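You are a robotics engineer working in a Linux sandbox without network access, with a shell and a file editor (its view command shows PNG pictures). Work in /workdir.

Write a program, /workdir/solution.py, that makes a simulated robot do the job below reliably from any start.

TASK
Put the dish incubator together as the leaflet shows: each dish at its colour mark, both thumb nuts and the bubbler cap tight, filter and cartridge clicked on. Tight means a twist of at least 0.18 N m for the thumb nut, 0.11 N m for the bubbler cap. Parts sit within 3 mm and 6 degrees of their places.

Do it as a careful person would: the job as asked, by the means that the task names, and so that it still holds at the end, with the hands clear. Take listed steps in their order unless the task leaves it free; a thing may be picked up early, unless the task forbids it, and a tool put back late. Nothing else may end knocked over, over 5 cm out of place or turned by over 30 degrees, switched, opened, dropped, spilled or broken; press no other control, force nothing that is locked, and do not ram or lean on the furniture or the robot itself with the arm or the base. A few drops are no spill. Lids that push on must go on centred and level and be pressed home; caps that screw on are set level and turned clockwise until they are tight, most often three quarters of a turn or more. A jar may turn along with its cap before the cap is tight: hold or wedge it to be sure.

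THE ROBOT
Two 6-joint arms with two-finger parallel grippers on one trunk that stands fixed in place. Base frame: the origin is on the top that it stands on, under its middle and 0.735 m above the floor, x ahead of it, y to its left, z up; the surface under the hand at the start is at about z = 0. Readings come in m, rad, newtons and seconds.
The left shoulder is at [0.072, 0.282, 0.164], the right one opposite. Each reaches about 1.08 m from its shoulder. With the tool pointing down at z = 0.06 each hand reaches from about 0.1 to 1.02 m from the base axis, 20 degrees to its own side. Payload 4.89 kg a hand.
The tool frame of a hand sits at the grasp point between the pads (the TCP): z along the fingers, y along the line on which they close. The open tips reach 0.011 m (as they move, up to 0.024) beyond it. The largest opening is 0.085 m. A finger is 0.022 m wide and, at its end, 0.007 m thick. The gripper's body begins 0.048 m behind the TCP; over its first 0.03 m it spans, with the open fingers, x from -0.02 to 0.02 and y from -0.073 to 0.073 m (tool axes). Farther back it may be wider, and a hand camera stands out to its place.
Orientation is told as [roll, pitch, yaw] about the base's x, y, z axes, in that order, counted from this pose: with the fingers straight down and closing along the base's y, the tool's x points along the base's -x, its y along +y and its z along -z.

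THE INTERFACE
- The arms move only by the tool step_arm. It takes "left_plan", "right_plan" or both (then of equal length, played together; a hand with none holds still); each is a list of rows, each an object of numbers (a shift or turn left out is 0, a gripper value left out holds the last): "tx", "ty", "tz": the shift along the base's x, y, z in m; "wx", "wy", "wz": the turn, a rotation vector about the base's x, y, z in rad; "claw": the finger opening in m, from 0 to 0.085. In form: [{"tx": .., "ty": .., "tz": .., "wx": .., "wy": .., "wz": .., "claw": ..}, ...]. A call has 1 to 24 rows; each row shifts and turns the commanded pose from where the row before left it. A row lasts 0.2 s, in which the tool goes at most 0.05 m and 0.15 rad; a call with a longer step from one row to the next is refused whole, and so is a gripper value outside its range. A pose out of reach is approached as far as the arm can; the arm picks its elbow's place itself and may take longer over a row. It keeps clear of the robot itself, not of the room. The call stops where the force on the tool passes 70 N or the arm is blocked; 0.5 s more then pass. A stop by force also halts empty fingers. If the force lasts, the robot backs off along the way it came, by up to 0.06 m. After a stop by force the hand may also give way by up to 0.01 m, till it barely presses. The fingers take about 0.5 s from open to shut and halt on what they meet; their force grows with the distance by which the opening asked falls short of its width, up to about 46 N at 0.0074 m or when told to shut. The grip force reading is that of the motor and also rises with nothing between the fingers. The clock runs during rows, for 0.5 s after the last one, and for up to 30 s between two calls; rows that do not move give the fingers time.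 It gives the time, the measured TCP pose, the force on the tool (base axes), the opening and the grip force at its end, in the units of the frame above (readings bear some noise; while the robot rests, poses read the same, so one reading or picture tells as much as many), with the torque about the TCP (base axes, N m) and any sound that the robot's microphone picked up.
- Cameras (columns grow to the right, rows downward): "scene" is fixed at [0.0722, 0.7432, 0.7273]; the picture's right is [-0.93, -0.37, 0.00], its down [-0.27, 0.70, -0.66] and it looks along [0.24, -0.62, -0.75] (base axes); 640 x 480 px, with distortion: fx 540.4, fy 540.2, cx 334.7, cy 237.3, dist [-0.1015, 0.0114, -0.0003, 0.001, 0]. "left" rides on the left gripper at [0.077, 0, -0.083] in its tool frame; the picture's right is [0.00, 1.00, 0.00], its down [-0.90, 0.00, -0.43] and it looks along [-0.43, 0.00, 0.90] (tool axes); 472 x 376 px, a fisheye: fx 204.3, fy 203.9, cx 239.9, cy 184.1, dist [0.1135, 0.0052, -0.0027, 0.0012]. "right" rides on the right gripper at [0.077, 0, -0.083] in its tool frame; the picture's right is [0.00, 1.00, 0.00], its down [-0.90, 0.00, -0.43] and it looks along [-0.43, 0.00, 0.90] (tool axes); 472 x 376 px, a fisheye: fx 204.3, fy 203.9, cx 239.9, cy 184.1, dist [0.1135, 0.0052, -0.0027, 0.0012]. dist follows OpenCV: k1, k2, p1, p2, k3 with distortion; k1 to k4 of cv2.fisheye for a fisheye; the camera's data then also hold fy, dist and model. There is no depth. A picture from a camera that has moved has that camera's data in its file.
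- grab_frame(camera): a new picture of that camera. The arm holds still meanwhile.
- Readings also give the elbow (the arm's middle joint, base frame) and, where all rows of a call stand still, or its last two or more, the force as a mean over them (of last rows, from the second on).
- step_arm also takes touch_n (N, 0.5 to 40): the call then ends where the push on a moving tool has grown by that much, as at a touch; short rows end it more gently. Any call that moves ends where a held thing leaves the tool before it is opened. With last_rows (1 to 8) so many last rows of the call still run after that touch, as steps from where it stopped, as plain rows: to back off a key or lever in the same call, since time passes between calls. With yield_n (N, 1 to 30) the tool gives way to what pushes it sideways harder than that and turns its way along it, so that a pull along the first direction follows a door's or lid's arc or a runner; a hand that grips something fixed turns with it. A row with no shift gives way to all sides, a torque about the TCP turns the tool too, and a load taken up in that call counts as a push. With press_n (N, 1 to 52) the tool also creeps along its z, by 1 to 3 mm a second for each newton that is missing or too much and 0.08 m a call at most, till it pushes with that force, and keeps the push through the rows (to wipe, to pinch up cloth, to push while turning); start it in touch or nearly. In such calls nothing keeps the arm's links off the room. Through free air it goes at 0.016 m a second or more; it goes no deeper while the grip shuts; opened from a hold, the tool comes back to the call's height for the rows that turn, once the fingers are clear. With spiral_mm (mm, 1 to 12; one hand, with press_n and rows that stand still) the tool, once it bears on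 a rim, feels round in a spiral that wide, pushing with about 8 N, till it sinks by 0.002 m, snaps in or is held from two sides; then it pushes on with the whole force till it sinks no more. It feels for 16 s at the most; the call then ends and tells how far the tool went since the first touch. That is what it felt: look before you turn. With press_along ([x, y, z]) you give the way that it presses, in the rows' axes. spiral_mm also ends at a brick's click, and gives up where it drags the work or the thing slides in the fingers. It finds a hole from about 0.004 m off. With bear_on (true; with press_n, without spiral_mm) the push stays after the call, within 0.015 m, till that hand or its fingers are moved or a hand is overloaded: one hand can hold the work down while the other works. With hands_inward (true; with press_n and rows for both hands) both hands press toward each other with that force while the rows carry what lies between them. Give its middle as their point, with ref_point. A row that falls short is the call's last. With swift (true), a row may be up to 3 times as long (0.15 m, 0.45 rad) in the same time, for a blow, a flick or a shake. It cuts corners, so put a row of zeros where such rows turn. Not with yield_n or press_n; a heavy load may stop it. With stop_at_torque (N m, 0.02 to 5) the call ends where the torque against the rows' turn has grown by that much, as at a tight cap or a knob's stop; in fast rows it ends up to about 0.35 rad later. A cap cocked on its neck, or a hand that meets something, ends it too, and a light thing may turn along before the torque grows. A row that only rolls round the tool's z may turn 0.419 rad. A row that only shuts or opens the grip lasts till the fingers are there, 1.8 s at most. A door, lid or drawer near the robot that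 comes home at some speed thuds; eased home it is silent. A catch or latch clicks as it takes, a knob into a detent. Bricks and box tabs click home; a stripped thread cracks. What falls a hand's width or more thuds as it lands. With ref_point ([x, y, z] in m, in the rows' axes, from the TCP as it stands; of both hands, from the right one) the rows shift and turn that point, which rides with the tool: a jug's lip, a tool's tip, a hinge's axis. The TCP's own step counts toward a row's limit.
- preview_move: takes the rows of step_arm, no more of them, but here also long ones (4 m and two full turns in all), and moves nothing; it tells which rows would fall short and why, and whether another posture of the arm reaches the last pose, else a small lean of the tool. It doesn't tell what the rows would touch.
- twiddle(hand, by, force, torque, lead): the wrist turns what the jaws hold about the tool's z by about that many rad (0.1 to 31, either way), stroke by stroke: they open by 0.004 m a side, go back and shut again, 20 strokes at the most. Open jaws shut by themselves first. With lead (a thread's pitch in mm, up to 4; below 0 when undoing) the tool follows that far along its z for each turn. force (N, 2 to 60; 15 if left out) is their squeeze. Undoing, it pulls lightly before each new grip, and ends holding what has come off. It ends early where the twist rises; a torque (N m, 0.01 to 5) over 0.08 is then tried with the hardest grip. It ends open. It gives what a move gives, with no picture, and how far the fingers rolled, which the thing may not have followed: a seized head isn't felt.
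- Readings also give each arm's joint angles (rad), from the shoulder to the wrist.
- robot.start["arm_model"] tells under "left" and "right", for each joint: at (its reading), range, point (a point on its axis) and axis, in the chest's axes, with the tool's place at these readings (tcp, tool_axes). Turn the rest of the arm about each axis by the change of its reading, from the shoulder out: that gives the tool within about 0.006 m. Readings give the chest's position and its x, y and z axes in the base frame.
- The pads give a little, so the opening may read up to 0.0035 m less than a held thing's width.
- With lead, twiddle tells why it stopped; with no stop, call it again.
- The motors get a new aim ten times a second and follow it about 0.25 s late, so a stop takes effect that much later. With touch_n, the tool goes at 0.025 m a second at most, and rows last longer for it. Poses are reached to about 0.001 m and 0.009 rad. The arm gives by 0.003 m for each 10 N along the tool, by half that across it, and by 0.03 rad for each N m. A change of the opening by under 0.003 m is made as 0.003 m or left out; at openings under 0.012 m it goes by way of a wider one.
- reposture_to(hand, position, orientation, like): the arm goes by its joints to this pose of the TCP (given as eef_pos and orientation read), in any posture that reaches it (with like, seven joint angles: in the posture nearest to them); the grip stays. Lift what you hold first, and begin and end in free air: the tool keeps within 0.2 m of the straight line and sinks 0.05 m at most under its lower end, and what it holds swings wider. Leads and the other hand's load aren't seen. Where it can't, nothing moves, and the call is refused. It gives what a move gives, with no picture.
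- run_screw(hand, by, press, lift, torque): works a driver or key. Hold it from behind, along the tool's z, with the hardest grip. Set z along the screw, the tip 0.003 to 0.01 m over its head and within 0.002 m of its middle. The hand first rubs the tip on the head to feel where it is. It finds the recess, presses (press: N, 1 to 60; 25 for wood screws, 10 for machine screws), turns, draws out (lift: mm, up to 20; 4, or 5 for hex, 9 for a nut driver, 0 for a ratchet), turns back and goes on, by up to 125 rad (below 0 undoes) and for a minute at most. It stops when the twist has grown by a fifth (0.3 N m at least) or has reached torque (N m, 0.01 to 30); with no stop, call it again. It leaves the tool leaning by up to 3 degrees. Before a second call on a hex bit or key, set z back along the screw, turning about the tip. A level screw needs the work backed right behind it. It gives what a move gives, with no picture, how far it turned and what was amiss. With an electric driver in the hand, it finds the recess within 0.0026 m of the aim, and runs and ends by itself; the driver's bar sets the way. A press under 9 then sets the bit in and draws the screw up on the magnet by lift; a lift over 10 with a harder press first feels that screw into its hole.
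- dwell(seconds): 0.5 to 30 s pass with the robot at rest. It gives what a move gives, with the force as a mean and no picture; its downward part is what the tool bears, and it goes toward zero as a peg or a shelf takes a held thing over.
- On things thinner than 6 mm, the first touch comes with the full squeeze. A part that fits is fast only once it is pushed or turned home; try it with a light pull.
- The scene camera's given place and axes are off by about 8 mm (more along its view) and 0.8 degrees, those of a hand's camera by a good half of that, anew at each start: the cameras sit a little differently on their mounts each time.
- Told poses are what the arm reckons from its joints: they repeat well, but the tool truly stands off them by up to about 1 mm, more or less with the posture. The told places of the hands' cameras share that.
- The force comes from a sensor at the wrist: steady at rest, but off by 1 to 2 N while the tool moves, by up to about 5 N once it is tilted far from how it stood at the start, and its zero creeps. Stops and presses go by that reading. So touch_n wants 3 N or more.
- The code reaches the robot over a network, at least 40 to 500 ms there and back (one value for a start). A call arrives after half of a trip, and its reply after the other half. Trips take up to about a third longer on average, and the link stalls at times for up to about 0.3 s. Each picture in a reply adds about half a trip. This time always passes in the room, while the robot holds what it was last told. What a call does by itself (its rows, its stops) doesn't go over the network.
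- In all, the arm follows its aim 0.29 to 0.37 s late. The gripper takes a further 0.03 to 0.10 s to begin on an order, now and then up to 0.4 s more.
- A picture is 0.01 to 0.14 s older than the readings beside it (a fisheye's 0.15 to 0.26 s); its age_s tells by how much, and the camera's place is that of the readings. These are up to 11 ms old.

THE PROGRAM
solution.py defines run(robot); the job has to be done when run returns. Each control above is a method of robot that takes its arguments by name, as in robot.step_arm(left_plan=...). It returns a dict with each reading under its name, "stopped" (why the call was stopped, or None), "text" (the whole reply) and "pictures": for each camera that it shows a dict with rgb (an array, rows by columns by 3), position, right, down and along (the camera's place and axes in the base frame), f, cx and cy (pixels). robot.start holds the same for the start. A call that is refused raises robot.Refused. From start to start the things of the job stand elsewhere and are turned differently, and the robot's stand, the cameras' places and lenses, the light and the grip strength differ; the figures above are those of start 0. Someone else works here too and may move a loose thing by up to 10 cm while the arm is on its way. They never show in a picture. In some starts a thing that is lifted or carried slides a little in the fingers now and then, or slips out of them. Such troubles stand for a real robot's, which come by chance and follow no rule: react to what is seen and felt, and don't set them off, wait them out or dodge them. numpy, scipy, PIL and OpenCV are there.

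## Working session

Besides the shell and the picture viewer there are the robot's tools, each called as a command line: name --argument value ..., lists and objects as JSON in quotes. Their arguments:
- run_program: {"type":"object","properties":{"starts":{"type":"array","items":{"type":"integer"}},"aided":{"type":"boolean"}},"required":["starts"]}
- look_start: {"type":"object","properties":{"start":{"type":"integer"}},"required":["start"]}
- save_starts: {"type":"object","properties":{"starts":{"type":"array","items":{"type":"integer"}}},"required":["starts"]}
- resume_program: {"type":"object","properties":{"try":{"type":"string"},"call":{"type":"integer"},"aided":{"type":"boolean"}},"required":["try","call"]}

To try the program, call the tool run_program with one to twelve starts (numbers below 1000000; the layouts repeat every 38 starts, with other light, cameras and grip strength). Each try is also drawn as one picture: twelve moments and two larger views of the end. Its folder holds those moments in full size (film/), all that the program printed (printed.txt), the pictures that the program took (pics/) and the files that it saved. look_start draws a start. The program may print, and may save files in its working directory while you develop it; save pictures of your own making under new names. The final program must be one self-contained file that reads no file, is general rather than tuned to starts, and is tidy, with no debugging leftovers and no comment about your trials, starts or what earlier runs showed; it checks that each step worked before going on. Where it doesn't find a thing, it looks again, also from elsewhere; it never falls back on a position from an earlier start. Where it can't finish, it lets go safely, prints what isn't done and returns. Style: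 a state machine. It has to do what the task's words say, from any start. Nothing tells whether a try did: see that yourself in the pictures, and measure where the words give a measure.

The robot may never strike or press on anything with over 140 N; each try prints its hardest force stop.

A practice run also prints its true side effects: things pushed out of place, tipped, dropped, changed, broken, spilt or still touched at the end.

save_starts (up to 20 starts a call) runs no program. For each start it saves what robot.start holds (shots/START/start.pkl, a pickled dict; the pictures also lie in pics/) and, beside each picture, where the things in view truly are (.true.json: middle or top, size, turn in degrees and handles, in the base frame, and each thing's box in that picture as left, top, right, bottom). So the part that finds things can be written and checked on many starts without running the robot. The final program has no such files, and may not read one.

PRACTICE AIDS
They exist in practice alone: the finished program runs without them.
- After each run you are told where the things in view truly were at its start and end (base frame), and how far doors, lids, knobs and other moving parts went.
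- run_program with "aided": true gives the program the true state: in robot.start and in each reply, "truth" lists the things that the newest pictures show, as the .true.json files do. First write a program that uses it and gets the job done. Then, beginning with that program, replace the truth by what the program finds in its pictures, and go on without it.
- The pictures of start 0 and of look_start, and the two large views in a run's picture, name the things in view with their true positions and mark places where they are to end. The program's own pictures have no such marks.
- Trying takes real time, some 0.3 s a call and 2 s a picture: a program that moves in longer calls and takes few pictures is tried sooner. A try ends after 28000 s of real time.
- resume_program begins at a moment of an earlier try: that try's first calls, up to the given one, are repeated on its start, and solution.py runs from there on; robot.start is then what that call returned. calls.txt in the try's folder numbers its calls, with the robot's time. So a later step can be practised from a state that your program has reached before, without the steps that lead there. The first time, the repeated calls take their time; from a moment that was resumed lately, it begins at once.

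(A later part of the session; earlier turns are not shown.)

run_program --starts '[154,158,159,160,162,163,167,168,169,170,171,224]' --aided true

```text
start 154: the program ran to its end; ended at 1151 s after 403 calls; force stops 0; side effects: none; picture: runs/038_start154/film.png
truly, at the start (base frame, m): dish plate middle [0.41, 0.122, 0.015], turned 99.0 degrees; dish plate middle [0.262, 0.384, 0.015], turned 43.0 degrees; blue culture dish middle [0.222, -0.224, 0.015], turned -90.0 degrees; red culture dish middle [0.288, -0.159, 0.015], turned -90.0 degrees; green culture dish middle [0.287, -0.224, 0.015], turned -90.0 degrees; yellow culture dish middle [0.223, -0.159, 0.015], turned -90.0 degrees; chamber cover middle [0.424, 0.373, 0.037], turned 107.0 degrees; humidifier bottle middle [0.431, -0.062, 0.042], turned -37.0 degrees; thumb nut middle [0.205, -0.273, 0.015], turned 88.0 degrees; thumb nut middle [0.301, -0.301, 0.015], turned 35.0 degrees; bubbler cap middle [0.39, -0.318, 0.025], turned -56.0 degrees; gas filter middle [0.355, -0.225, 0.024], turned -90.0 degrees; carbon cartridge middle [0.451, -0.203, 0.021], turned -87.0 degrees; incubator leaflet middle [0.599, 0.028, 0.133], turned -90.0 degrees; incubator kit board middle [0.329, 0.03, 0.023], turned -90.0 degrees; incubator base middle [0.257, 0.031, 0.055], turned -90.0 degrees
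truly, at the end (base frame, m): dish plate middle [0.256, 0.04, 0.055], turned 89.0 degrees; dish plate middle [0.256, 0.125, 0.055], turned 90.0 degrees; blue culture dish middle [0.282, 0.126, 0.064], turned -72.0 degrees; red culture dish middle [0.283, 0.04, 0.064], turned -93.0 degrees; green culture dish middle [0.231, 0.125, 0.064], turned -79.0 degrees; yellow culture dish middle [0.23, 0.04, 0.064], turned 168.0 degrees; chamber cover middle [0.257, 0.083, 0.077], turned 89.0 degrees; humidifier bottle middle [0.287, -0.059, 0.082], turned -89.0 degrees; thumb nut middle [0.301, 0.083, 0.093], turned 99.0 degrees; thumb nut middle [0.213, 0.083, 0.093], turned 84.0 degrees; bubbler cap middle [0.287, -0.059, 0.099], turned -63.0 degrees; gas filter middle [0.287, -0.059, 0.137], turned -61.0 degrees; carbon cartridge middle [0.216, -0.067, 0.077], turned -59.0 degrees
dish plate: the left hand met something on its way down
dish plate: it is no longer where it was seen
All done.
real 2828 s, calls 403, pictures 69

start 158: the program ran to its end; ended at 1121 s after 377 calls; force stops 0; side effects: none; picture: runs/038_start158/film.png
truly, at the start (base frame, m): dish plate middle [0.25, 0.217, 0.015], turned -85.0 degrees; dish plate middle [0.228, 0.375, 0.015], turned -79.0 degrees; blue culture dish middle [0.232, -0.244, 0.015], turned -88.0 degrees; red culture dish middle [0.295, -0.177, 0.015], turned -88.0 degrees; green culture dish middle [0.297, -0.242, 0.015], turned -88.0 degrees; yellow culture dish middle [0.23, -0.179, 0.015], turned -88.0 degrees; chamber cover middle [0.393, 0.265, 0.037], turned -88.0 degrees; humidifier bottle middle [0.348, -0.365, 0.042], turned -1.0 degrees; thumb nut middle [0.234, -0.311,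 0.015], turned -88.0 degrees; thumb nut middle [0.286, -0.322, 0.015], turned 104.0 degrees; bubbler cap middle [0.426, -0.346, 0.025], turned 135.0 degrees; gas filter middle [0.446, -0.283, 0.024], turned 25.0 degrees; carbon cartridge middle [0.461, -0.208, 0.021], turned 178.0 degrees; incubator leaflet middle [0.6, 0.021, 0.133], turned -88.0 degrees; incubator kit board middle [0.33, 0.014, 0.023], turned -88.0 degrees; incubator base middle [0.258, 0.012, 0.055], turned -88.0 degrees
truly, at the end (base frame, m): dish plate middle [0.254, 0.107, 0.055], turned -88.0 degrees; dish plate middle [0.257, 0.021, 0.055], turned -88.0 degrees; blue culture dish middle [0.28, 0.108, 0.064], turned -46.0 degrees; red culture dish middle [0.283, 0.023, 0.064], turned -91.0 degrees; green culture dish middle [0.228, 0.106, 0.064], turned -68.0 degrees; yellow culture dish middle [0.231, 0.021, 0.064], turned 169.0 degrees; chamber cover middle [0.256, 0.063, 0.077], turned -88.0 degrees; humidifier bottle middle [0.291, -0.077, 0.082], turned 2.0 degrees; thumb nut middle [0.3, 0.065, 0.093], turned -92.0 degrees; thumb nut middle [0.212, 0.062, 0.093], turned 95.0 degrees; bubbler cap middle [0.291, -0.077, 0.099], turned -121.0 degrees; gas filter middle [0.291, -0.077, 0.137], turned 58.0 degrees; carbon cartridge middle [0.22, -0.088, 0.077], turned 125.0 degrees
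All done.
real 2722 s, calls 377, pictures 64

start 159: the program ran to its end; ended at 1224 s after 396 calls; force stops 0; side effects: none; picture: runs/038_start159/film.png
truly, at the start (base frame, m): dish plate middle [0.462, 0.157, 0.015], turned -29.0 degrees; dish plate middle [0.299, 0.461, 0.015], turned 68.0 degrees; blue culture dish middle [0.17, -0.153, 0.015], turned -103.0 degrees; red culture dish middle [0.248, -0.104, 0.015], turned -103.0 degrees; green culture dish middle [0.233, -0.167, 0.015], turned -103.0 degrees; yellow culture dish middle [0.184, -0.09, 0.015], turned -103.0 degrees; chamber cover middle [0.521, 0.361, 0.037], turned 126.0 degrees; humidifier bottle middle [0.286, -0.328, 0.038], turned 149.0 degrees; thumb nut middle [0.178, -0.298, 0.013], turned 171.0 degrees; thumb nut middle [0.261, -0.24, 0.015], turned -80.0 degrees; bubbler cap middle [0.391, -0.253, 0.025], turned 147.0 degrees; gas filter middle [0.3, -0.182, 0.024], turned -103.0 degrees; carbon cartridge middle [0.352, -0.177, 0.021], turned -121.0 degrees; incubator leaflet middle [0.591, 0.013, 0.133], turned -103.0 degrees; incubator kit board middle [0.328, 0.073, 0.023], turned -103.0 degrees; incubator base middle [0.258, 0.088, 0.055], turned -103.0 degrees
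truly, at the end (base frame, m): dish plate middle [0.278, 0.181, 0.055], turned -103.0 degrees; dish plate middle [0.259, 0.098, 0.055], turned 78.0 degrees; blue culture dish middle [0.303, 0.175, 0.064], turned -92.0 degrees; red culture dish middle [0.286, 0.093, 0.064], turned -136.0 degrees; green culture dish middle [0.253, 0.187, 0.064], turned -29.0 degrees; yellow culture dish middle [0.235, 0.103, 0.064], turned -56.0 degrees; chamber cover middle [0.268, 0.14, 0.077], turned 77.0 degrees; humidifier bottle middle [0.267, -0.006, 0.082], turned 167.0 degrees; thumb nut middle [0.226, 0.149, 0.093], turned 41.0 degrees; thumb nut middle [0.311, 0.13, 0.093], turned -95.0 degrees; bubbler cap middle [0.267, -0.006, 0.099], turned 37.0 degrees; gas filter middle [0.267, -0.006, 0.137], turned -150.0 degrees; carbon cartridge middle [0.197, 0.002, 0.077], turned 128.0 degrees
All done.
real 2885 s, calls 396, pictures 66

start 160: the program ran to its end; ended at 1345 s after 432 calls; force stops 0; side effects: none; picture: runs/038_start160/film.png
truly, at the start (base frame, m): dish plate middle [0.439, 0.031, 0.015], turned 62.0 degrees; dish plate middle [0.28, 0.309, 0.015], turned 31.0 degrees; blue culture dish middle [0.208, -0.171, 0.015], turned -99.0 degrees; red culture dish middle [0.331, -0.113, 0.015], turned -159.0 degrees; green culture dish middle [0.272, -0.181, 0.015], turned -99.0 degrees; yellow culture dish middle [0.218, -0.107, 0.015], turned -99.0 degrees; chamber cover middle [0.55, 0.335, 0.037], turned 167.0 degrees; humidifier bottle middle [0.211, -0.288, 0.042], turned 12.0 degrees; thumb nut middle [0.197, -0.237, 0.015], turned -99.0 degrees; thumb nut middle [0.261, -0.247, 0.015], turned -99.0 degrees; bubbler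 cap middle [0.406, -0.248, 0.025], turned -9.0 degrees; gas filter middle [0.339, -0.192, 0.024], turned -99.0 degrees; carbon cartridge middle [0.577, -0.264, 0.013], turned -27.0 degrees; incubator leaflet middle [0.618, 0.021, 0.133], turned -99.0 degrees; incubator kit board middle [0.352, 0.064, 0.023], turned -99.0 degrees; incubator base middle [0.281, 0.076, 0.055], turned -99.0 degrees
truly, at the end (base frame, m): dish plate middle [0.281, 0.084, 0.055], turned 81.0 degrees; dish plate middle [0.295, 0.17, 0.055], turned -99.0 degrees; blue culture dish middle [0.321, 0.165, 0.064], turned -89.0 degrees; red culture dish middle [0.307, 0.08, 0.064], turned -175.0 degrees; green culture dish middle [0.27, 0.174, 0.064], turned 3.0 degrees; yellow culture dish middle [0.256, 0.088, 0.064], turned -49.0 degrees; chamber cover middle [0.288, 0.128, 0.077], turned 81.0 degrees; humidifier bottle middle [0.297, -0.017, 0.082], turned 81.0 degrees; thumb nut middle [0.245, 0.134, 0.093], turned -81.0 degrees; thumb nut middle [0.332, 0.12, 0.093], turned -20.0 degrees; bubbler cap middle [0.297, -0.017, 0.099], turned -152.0 degrees; gas filter middle [0.297, -0.017, 0.137], turned -70.0 degrees; carbon cartridge middle [0.226, -0.014, 0.077], turned -98.0 degrees
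dish plate: neither hand can take it
bubbler cap: the right hand did not get where it was sent: stopped in row 13 (right hand): the held thing left the tool; the commanded pose is now the measured one
All done.
real 3043 s, calls 432, pictures 73

start 162: the program ran to its end; ended at 1156 s after 413 calls; force stops 0; side effects: none; picture: runs/038_start162/film.png
truly, at the start (base frame, m): dish plate middle [0.357, 0.058, 0.015], turned 112.0 degrees; dish plate middle [0.112, 0.215, 0.015], turned 175.0 degrees; blue culture dish middle [0.257, -0.317, 0.015], turned 110.0 degrees; red culture dish middle [0.303, -0.235, 0.015], turned -162.0 degrees; green culture dish middle [0.325, -0.311, 0.015], turned -77.0 degrees; yellow culture dish middle [0.247, -0.263, 0.015], turned -77.0 degrees; chamber cover middle [0.315, 0.206, 0.037], turned -77.0 degrees; humidifier bottle middle [0.382, -0.078, 0.042], turned 153.0 degrees; thumb nut middle [0.29, -0.447, 0.015], turned 179.0 degrees; thumb nut middle [0.303, -0.373, 0.015], turned -158.0 degrees; bubbler cap middle [0.499, -0.382, 0.025], turned -37.0 degrees; gas filter middle [0.384, -0.283, 0.024], turned 42.0 degrees; carbon cartridge middle [0.518, -0.297, 0.021], turned 16.0 degrees; incubator leaflet middle [0.567, 0.008, 0.133], turned -77.0 degrees; incubator kit board middle [0.305, -0.054, 0.023], turned -77.0 degrees; incubator base middle [0.235, -0.07, 0.055], turned -77.0 degrees
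truly, at the end (base frame, m): dish plate middle [0.233, -0.062, 0.055], turned -77.0 degrees; dish plate middle [0.211, 0.021, 0.055], turned -77.0 degrees; blue culture dish middle [0.237, 0.027, 0.064], turned 84.0 degrees; red culture dish middle [0.259, -0.055, 0.064], turned -48.0 degrees; green culture dish middle [0.186, 0.017, 0.064], turned -46.0 degrees; yellow culture dish middle [0.207, -0.068, 0.064], turned -24.0 degrees; chamber cover middle [0.223, -0.02, 0.077], turned -77.0 degrees; humidifier bottle middle [0.286, -0.152, 0.082], turned -167.0 degrees; thumb nut middle [0.179, -0.031, 0.093], turned -130.0 degrees; thumb nut middle [0.265, -0.01, 0.093], turned -155.0 degrees; bubbler cap middle [0.289, -0.15, 0.111], turned 133.0 degrees; gas filter middle [0.384, -0.283, 0.024], turned 42.0 degrees; carbon cartridge middle [0.517, -0.295, 0.021], turned 104.0 degrees
dish plate: the left hand did not get where it was sent: stopped in row 5 (left hand): the held thing left the tool; the commanded pose is now the measured one
bottle: it lies otherwise than it seemed
bubbler cap: it is no longer where it was seen
bubbler cap: it does not sit right
bubbler cap: it is no longer where it was seen
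bubbler cap: it is no longer where it was seen
bubbler cap: it is no longer where it was seen
bubbler cap: it is no longer where it was seen
bubbler cap: it is no longer where it was seen
Not done: bubbler cap, gas filter, cartridge
real 2573 s, calls 413, pictures 79

start 163: the program ran to its end; ended at 1413 s after 470 calls; force stops 0; side effects: none; picture: runs/038_start163/film.png
truly, at the start (base frame, m): dish plate middle [0.351, -0.016, 0.015], turned -174.0 degrees; dish plate middle [0.169, 0.278, 0.015], turned -92.0 degrees; blue culture dish middle [0.187, -0.284, 0.015], turned -86.0 degrees; red culture dish middle [0.248, -0.215, 0.015], turned -86.0 degrees; green culture dish middle [0.252, -0.28, 0.015], turned -86.0 degrees; yellow culture dish middle [0.183, -0.219, 0.015], turned -86.0 degrees; chamber cover middle [0.331, 0.259, 0.037], turned 82.0 degrees; humidifier bottle middle [0.504, -0.352, 0.018], turned 83.0 degrees; thumb nut middle [0.211, -0.358, 0.015], turned 172.0 degrees; thumb nut middle [0.256, -0.347, 0.015], turned -86.0 degrees; bubbler cap middle [0.324, -0.373, 0.025], turned -117.0 degrees; gas filter middle [0.332, -0.282, 0.024], turned -30.0 degrees; carbon cartridge middle [0.418, -0.292, 0.021], turned 59.0 degrees; incubator leaflet middle [0.548, -0.061, 0.133], turned -87.0 degrees
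truly, at the end (base frame, m): dish plate middle [0.202, -0.019, 0.055], turned 93.0 degrees; dish plate middle [0.198, 0.068, 0.055], turned 93.0 degrees; blue culture dish middle [0.224, 0.069, 0.064], turned -86.0 degrees; red culture dish middle [0.228, -0.017, 0.064], turned -86.0 degrees; green culture dish middle [0.173, 0.066, 0.064], turned 20.0 degrees; yellow culture dish middle [0.175, -0.02, 0.064], turned -36.0 degrees; chamber cover middle [0.2, 0.024, 0.077], turned -87.0 degrees; humidifier bottle middle [0.238, -0.115, 0.082], turned 93.0 degrees; thumb nut middle [0.244, 0.026, 0.093], turned 146.0 degrees; thumb nut middle [0.156, 0.022, 0.093], turned -63.0 degrees; bubbler cap middle [0.238, -0.115, 0.099], turned 24.0 degrees; gas filter middle [0.238, -0.115, 0.137], turned 29.0 degrees; carbon cartridge middle [0.168, -0.128, 0.077], turned 162.0 degrees
dish plate: the right hand did not get where it was sent: stopped in row 4 (right hand): the held thing left the tool; the commanded pose is now the measured one
All done.
real 3066 s, calls 470, pictures 74

start 167: the program ran to its end; ended at 1281 s after 425 calls; force stops 0; side effects: none; picture: runs/038_start167/film.png
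truly, at the start (base frame, m): dish plate middle [0.422, 0.148, 0.015], turned 66.0 degrees; dish plate middle [0.263, 0.387, 0.015], turned 178.0 degrees; blue culture dish middle [0.166, -0.184, 0.015], turned -131.0 degrees; red culture dish middle [0.254, -0.138, 0.015], turned -99.0 degrees; green culture dish middle [0.244, -0.202, 0.015], turned -99.0 degrees; yellow culture dish middle [0.189, -0.128, 0.015], turned -99.0 degrees; chamber cover middle [0.441, 0.378, 0.037], turned 76.0 degrees; thumb nut middle [0.197, -0.312, 0.015], turned 159.0 degrees; thumb nut middle [0.234, -0.268, 0.015], turned -99.0 degrees; bubbler cap middle [0.362, -0.256, 0.025], turned -53.0 degrees; gas filter middle [0.305, -0.187, 0.024], turned -15.0 degrees; carbon cartridge middle [0.35, -0.205, 0.021], turned 148.0 degrees; incubator leaflet middle [0.589, 0.003, 0.133], turned -99.0 degrees; incubator kit board middle [0.322, 0.044, 0.023], turned -99.0 degrees; incubator base middle [0.251, 0.055, 0.055], turned -99.0 degrees
truly, at the end (base frame, m): dish plate middle [0.252, 0.065, 0.055], turned 81.0 degrees; dish plate middle [0.265, 0.149, 0.055], turned 82.0 degrees; blue culture dish middle [0.291, 0.145, 0.064], turned -78.0 degrees; red culture dish middle [0.277, 0.061, 0.064], turned -173.0 degrees; green culture dish middle [0.24, 0.153, 0.064], turned -58.0 degrees; yellow culture dish middle [0.227, 0.068, 0.064], turned -46.0 degrees; chamber cover middle [0.259, 0.107, 0.077], turned -99.0 degrees; humidifier bottle middle [0.266, -0.037, 0.082], turned -99.0 degrees; thumb nut middle [0.215, 0.114, 0.093], turned 174.0 degrees; thumb nut middle [0.302, 0.1, 0.093], turned -78.0 degrees; bubbler cap middle [0.266, -0.037, 0.099], turned 94.0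 degrees; gas filter middle [0.266, -0.037, 0.137], turned 69.0 degrees; carbon cartridge middle [0.196, -0.035, 0.077], turned -89.0 degrees
All done.
real 2965 s, calls 425, pictures 66

start 168: the program ran to its end; ended at 1179 s after 396 calls; force stops 0; side effects: none; picture: runs/038_start168/film.png
truly, at the start (base frame, m): dish plate middle [0.233, 0.084, 0.015], turned -77.0 degrees; dish plate middle [0.202, 0.248, 0.015], turned 2.0 degrees; blue culture dish middle [0.288, -0.41, 0.015], turned -10.0 degrees; red culture dish middle [0.334, -0.3, 0.015], turned -80.0 degrees; green culture dish middle [0.344, -0.364, 0.015], turned -80.0 degrees; yellow culture dish middle [0.27, -0.31, 0.015], turned -80.0 degrees; chamber cover middle [0.369, 0.153, 0.037], turned -80.0 degrees; humidifier bottle middle [0.452, -0.102, 0.042], turned -77.0 degrees; thumb nut middle [0.302, -0.475, 0.015], turned 105.0 degrees; thumb nut middle [0.356, -0.43, 0.015], turned -80.0 degrees; bubbler cap middle [0.509, -0.415, 0.025], turned 0.0 degrees; gas filter middle [0.401, -0.338, 0.024], turned -82.0 degrees; carbon cartridge middle [0.459, -0.348, 0.021], turned -66.0 degrees; incubator leaflet middle [0.607, -0.052, 0.133], turned -80.0 degrees; incubator kit board middle [0.341, -0.105, 0.023], turned -80.0 degrees; incubator base middle [0.27, -0.118, 0.055], turned -80.0 degrees
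truly, at the end (base frame, m): dish plate middle [0.253, -0.025, 0.055], turned -79.0 degrees; dish plate middle [0.268, -0.11, 0.055], turned -79.0 degrees; blue culture dish middle [0.279, -0.021, 0.064], turned 22.0 degrees; red culture dish middle [0.294, -0.104, 0.064], turned 7.0 degrees; green culture dish middle [0.227, -0.03, 0.064], turned -28.0 degrees; yellow culture dish middle [0.244, -0.115, 0.064], turned -29.0 degrees; chamber cover middle [0.26, -0.068, 0.077], turned -80.0 degrees; humidifier bottle middle [0.316, -0.201, 0.082], turned -80.0 degrees; thumb nut middle [0.304, -0.059, 0.093], turned -179.0 degrees; thumb nut middle [0.217, -0.075, 0.093], turned -32.0 degrees; bubbler cap middle [0.316, -0.201, 0.099], turned -23.0 degrees; gas filter middle [0.316, -0.201, 0.137], turned -44.0 degrees; carbon cartridge middle [0.248, -0.221, 0.077], turned -172.0 degrees
All done.
real 2875 s, calls 396, pictures 66

start 169: the program ran to its end; ended at 1410 s after 458 calls; force stops 0; side effects: none; picture: runs/038_start169/film.png
truly, at the start (base frame, m): dish plate middle [0.175, 0.071, 0.015], turned 112.0 degrees; dish plate middle [0.145, 0.241, 0.015], turned 29.0 degrees; blue culture dish middle [0.291, -0.359, 0.015], turned -77.0 degrees; red culture dish middle [0.368, -0.281, 0.015], turned 72.0 degrees; green culture dish middle [0.354, -0.344, 0.015], turned -77.0 degrees; yellow culture dish middle [0.276, -0.296, 0.015], turned -77.0 degrees; chamber cover middle [0.345, 0.173, 0.037], turned -77.0 degrees; humidifier bottle middle [0.398, 0.045, 0.042], turned 72.0 degrees; thumb nut middle [0.299, -0.451, 0.015], turned -151.0 degrees; thumb nut middle [0.349, -0.413, 0.015], turned -113.0 degrees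; bubbler cap middle [0.436, -0.425, 0.025], turned 161.0 degrees; gas filter middle [0.42, -0.328, 0.024], turned -77.0 degrees; carbon cartridge middle [0.533, -0.314, 0.021], turned -55.0 degrees; incubator leaflet middle [0.597, -0.025, 0.133], turned -77.0 degrees; incubator kit board middle [0.335, -0.087, 0.023], turned -77.0 degrees; incubator base middle [0.264, -0.103, 0.055], turned -77.0 degrees
truly, at the end (base frame, m): dish plate middle [0.24, -0.011, 0.055], turned 104.0 degrees; dish plate middle [0.262, -0.096, 0.055], turned 104.0 degrees; blue culture dish middle [0.267, -0.005, 0.064], turned -119.0 degrees; red culture dish middle [0.287, -0.089, 0.064], turned -178.0 degrees; green culture dish middle [0.215, -0.017, 0.064], turned -166.0 degrees; yellow culture dish middle [0.237, -0.102, 0.064], turned -41.0 degrees; chamber cover middle [0.251, -0.054, 0.077], turned -76.0 degrees; humidifier bottle middle [0.315, -0.184, 0.082], turned 14.0 degrees; thumb nut middle [0.294, -0.043, 0.093], turned 164.0 degrees; thumb nut middle [0.209, -0.064, 0.093], turned -86.0 degrees; bubbler cap middle [0.315, -0.184, 0.099], turned 103.0 degrees; gas filter middle [0.315, -0.184, 0.137], turned -41.0 degrees; carbon cartridge middle [0.249, -0.208, 0.077], turned 155.0 degrees
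dish plate: the right hand met something on its way down
dish plate: the right hand met something on its way down
green dish: the fingers did not close on it
thumb nut: it is no longer where it was seen
thumb nut: neither hand can take it
All done.
real 3136 s, calls 458, pictures 77

start 170: the program ran to its end; ended at 1144 s after 393 calls; force stops 0; side effects: none; picture: runs/038_start170/film.png
truly, at the start (base frame, m): dish plate middle [0.27, 0.119, 0.015], turned -85.0 degrees; dish plate middle [0.189, 0.257, 0.015], turned 54.0 degrees; blue culture dish middle [0.254, -0.341, 0.015], turned -88.0 degrees; red culture dish middle [0.317, -0.26, 0.015], turned 16.0 degrees; green culture dish middle [0.319, -0.339, 0.015], turned -88.0 degrees; yellow culture dish middle [0.236, -0.263, 0.015], turned -8.0 degrees; chamber cover middle [0.413, 0.169, 0.037], turned -88.0 degrees; humidifier bottle middle [0.481, -0.217, 0.042], turned -172.0 degrees; thumb nut middle [0.305, -0.46, 0.015], turned 47.0 degrees; thumb nut middle [0.372, -0.392, 0.015], turned 160.0 degrees; bubbler cap middle [0.456, -0.358, 0.025], turned 135.0 degrees; gas filter middle [0.387, -0.337, 0.024], turned -88.0 degrees; carbon cartridge middle [0.428, -0.292, 0.021], turned 95.0 degrees; incubator leaflet middle [0.621, -0.075, 0.133], turned -88.0 degrees; incubator kit board middle [0.351, -0.083, 0.023], turned -88.0 degrees; incubator base middle [0.279, -0.085, 0.055], turned -88.0 degrees
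truly, at the end (base frame, m): dish plate middle [0.276, 0.009, 0.055], turned -88.0 degrees; dish plate middle [0.28, -0.078, 0.055], turned -88.0 degrees; blue culture dish middle [0.303, 0.01, 0.064], turned -102.0 degrees; red culture dish middle [0.306, -0.076, 0.064], turned -44.0 degrees; green culture dish middle [0.251, 0.007, 0.064], turned -39.0 degrees; yellow culture dish middle [0.254, -0.079, 0.064], turned 57.0 degrees; chamber cover middle [0.278, -0.034, 0.077], turned -88.0 degrees; humidifier bottle middle [0.313, -0.175, 0.082], turned -178.0 degrees; thumb nut middle [0.322, -0.032, 0.093], turned 98.0 degrees; thumb nut middle [0.234, -0.035, 0.093], turned -171.0 degrees; bubbler cap middle [0.313, -0.175, 0.099], turned -113.0 degrees; gas filter middle [0.313, -0.175, 0.137], turned -97.0 degrees; carbon cartridge middle [0.243, -0.185, 0.077], turned 140.0 degrees
All done.
real 2701 s, calls 393, pictures 66

start 171: the program ran to its end; ended at 1261 s after 413 calls; force stops 0; side effects: none; picture: runs/038_start171/film.png
truly, at the start (base frame, m): dish plate middle [0.432, 0.224, 0.015], turned -9.0 degrees; dish plate middle [0.294, 0.46, 0.015], turned 95.0 degrees; blue culture dish middle [0.199, -0.197, 0.015], turned 64.0 degrees; red culture dish middle [0.314, -0.104, 0.015], turned 99.0 degrees; green culture dish middle [0.306, -0.207, 0.015], turned 83.0 degrees; yellow culture dish middle [0.211, -0.087, 0.015], turned -92.0 degrees; chamber cover middle [0.466, 0.423, 0.037], turned -143.0 degrees; humidifier bottle middle [0.455, 0.117, 0.042], turned -144.0 degrees; thumb nut middle [0.206, -0.27, 0.015], turned -140.0 degrees; thumb nut middle [0.288, -0.267, 0.015], turned -150.0 degrees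; bubbler cap middle [0.426, -0.249, 0.025], turned -166.0 degrees; gas filter middle [0.342, -0.157, 0.024], turned -92.0 degrees; carbon cartridge middle [0.391, -0.189, 0.021], turned -161.0 degrees; incubator leaflet middle [0.593, 0.088, 0.133], turned -92.0 degrees; incubator kit board middle [0.324, 0.099, 0.023], turned -92.0 degrees
truly, at the end (base frame, m): dish plate middle [0.256, 0.197, 0.055], turned -92.0 degrees; dish plate middle [0.251, 0.111, 0.055], turned 88.0 degrees; blue culture dish middle [0.282, 0.196, 0.064], turned 105.0 degrees; red culture dish middle [0.278, 0.11, 0.064], turned 60.0 degrees; green culture dish middle [0.231, 0.198, 0.064], turned 93.0 degrees; yellow culture dish middle [0.225, 0.111, 0.064], turned -41.0 degrees; chamber cover middle [0.255, 0.153, 0.077], turned 88.0 degrees; humidifier bottle middle [0.279, 0.011, 0.082], turned -92.0 degrees; thumb nut middle [0.297, 0.152, 0.093], turned -120.0 degrees; thumb nut middle [0.209, 0.155, 0.093], turned -98.0 degrees; bubbler cap middle [0.279, 0.011, 0.099], turned -46.0 degrees; gas filter middle [0.279, 0.011, 0.137], turned -25.0 degrees; carbon cartridge middle [0.208, 0.005, 0.077], turned 96.0 degrees
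bubbler cap: the right hand met something on its way down
All done.
real 2920 s, calls 413, pictures 68

start 224: the program ran to its end; ended at 1372 s after 472 calls; force stops 0; side effects: none; picture: runs/038_start224/film.png
truly, at the start (base frame, m): dish plate middle [0.4, 0.168, 0.015], turned 14.0 degrees; dish plate middle [0.143, 0.266, 0.015], turned -78.0 degrees; blue culture dish middle [0.235, -0.296, 0.015], turned -90.0 degrees; red culture dish middle [0.335, -0.209, 0.015], turned 38.0 degrees; green culture dish middle [0.318, -0.281, 0.015], turned -80.0 degrees; yellow culture dish middle [0.243, -0.228, 0.015], turned -80.0 degrees; chamber cover middle [0.357, 0.333, 0.037], turned 125.0 degrees; humidifier bottle middle [0.446, -0.129, 0.042], turned -159.0 degrees; thumb nut middle [0.258, -0.385, 0.015], turned 46.0 degrees; thumb nut middle [0.326, -0.386, 0.015], turned 5.0 degrees; bubbler cap middle [0.497, -0.36, 0.025], turned -162.0 degrees; gas filter middle [0.401, -0.223, 0.024], turned 170.0 degrees; carbon cartridge middle [0.488, -0.284, 0.021], turned -173.0 degrees; incubator leaflet middle [0.581, 0.022, 0.133], turned -80.0 degrees; incubator kit board middle [0.315, -0.023, 0.023], turned -80.0 degrees; incubator base middle [0.244, -0.035, 0.055], turned -80.0 degrees
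truly, at the end (base frame, m): dish plate middle [0.227, 0.058, 0.055], turned 100.0 degrees; dish plate middle [0.241, -0.026, 0.055], turned 100.0 degrees; blue culture dish middle [0.253, 0.062, 0.064], turned -55.0 degrees; red culture dish middle [0.267, -0.022, 0.064], turned 134.0 degrees; green culture dish middle [0.202, 0.054, 0.064], turned -42.0 degrees; yellow culture dish middle [0.215, -0.03, 0.064], turned -109.0 degrees; chamber cover middle [0.236, 0.016, 0.077], turned 100.0 degrees; humidifier bottle middle [0.289, -0.119, 0.082], turned -170.0 degrees; thumb nut middle [0.278, 0.023, 0.093], turned 5.0 degrees; thumb nut middle [0.192, 0.008, 0.093], turned 94.0 degrees; bubbler cap middle [0.289, -0.119, 0.099], turned -20.0 degrees; gas filter middle [0.289, -0.119, 0.137], turned 179.0 degrees; carbon cartridge middle [0.222, -0.139, 0.077], turned -48.0 degrees
yellow dish: the fingers did not close on it
All done.
real 3316 s, calls 472, pictures 70
```

```bash
cd /workdir && ls && wc -l src/*.py && ls runs | tail -30
```

```text
__pycache__
a1.py
a2.py
a3.py
a4.py
ba0.py
base0.py
build.sh
cal006.npy
cam0.py
col1.py
crops.py
data.py
dbg.py
dev.py
e1.py
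e10.py
e2.py
e3.py
e4.py
e5.py
e6.py
e7.py
e8.py
e9.py
ed.py
exp1.py
exp10.py
exp2.py
exp3.py
exp4.py
exp5.py
exp6.py
exp7.py
exp8.py
exp9.py
expc.py
hist.py
layout.py
lg.sh
lib0.py
log.py
log.txt
m1.py
m2.py
m3.py
meas.py
meas2.py
mkresume.py
mont.py
montage.py
moved.py
offs.py
once.py
pics
plan2.py
plan_test.py
probe.py
probe1.py
pt_a.txt
pt_b.txt
reach.py
resume.py
runs
rv.py
shots
solution.py
src
src_v1
src_v2
src_v3
src_v4
src_v5
src_v6
start0
surv.py
t1.py
t10.py
t11.py
t11_after.txt
t11_before.txt
t12.py
t13.py
t14.py
t14_after.txt
t14_before.txt
t15.py
t16.py
t17.py
t18.py
t19.py
t2.py
t20.py
t21.py
t22.py
t23.py
t24.py
t25.py
t26.py
t27.py
t28.py
t29.py
t3.py
t30.py
t31.py
t32.py
t33.py
t34.py
t35.py
t36.py
t37.py
t38.py
t39.py
t4.py
t40.py
t41.py
t42.py
t43.py
t44.py
t45.py
t46.py
t47.py
t48.py
t49.py
t5.py
t50.py
t51.py
t52.py
t53.py
t54.py
t55.pkl
t55.py
t56.py
t57.py
t58.py
t59.py
t6.py
t60.py
t61.py
t62.py
t7.py
t8.py
t9.py
truth_tab.py
truthworld.py
view
viz.py
walls.py
   203 src/p1_shapes.py
   200 src/p2_models.py
   280 src/p3_vision.py
   199 src/p4_arms.py
   340 src/p5_world.py
   405 src/p6_eyes.py
   496 src/p7_job.py
  2123 total
032_start151
032_start83
033_start143
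034_start152
034_start153
034_start155
034_start156
034_start157
034_start161
034_start164
034_start165
034_start166
034_start179
034_start180
034_start186
035_start186
036_start186
037_start186
038_start154
038_start158
038_start159
038_start160
038_start162
038_start163
038_start167
038_start168
038_start169
038_start170
038_start171
038_start224
```

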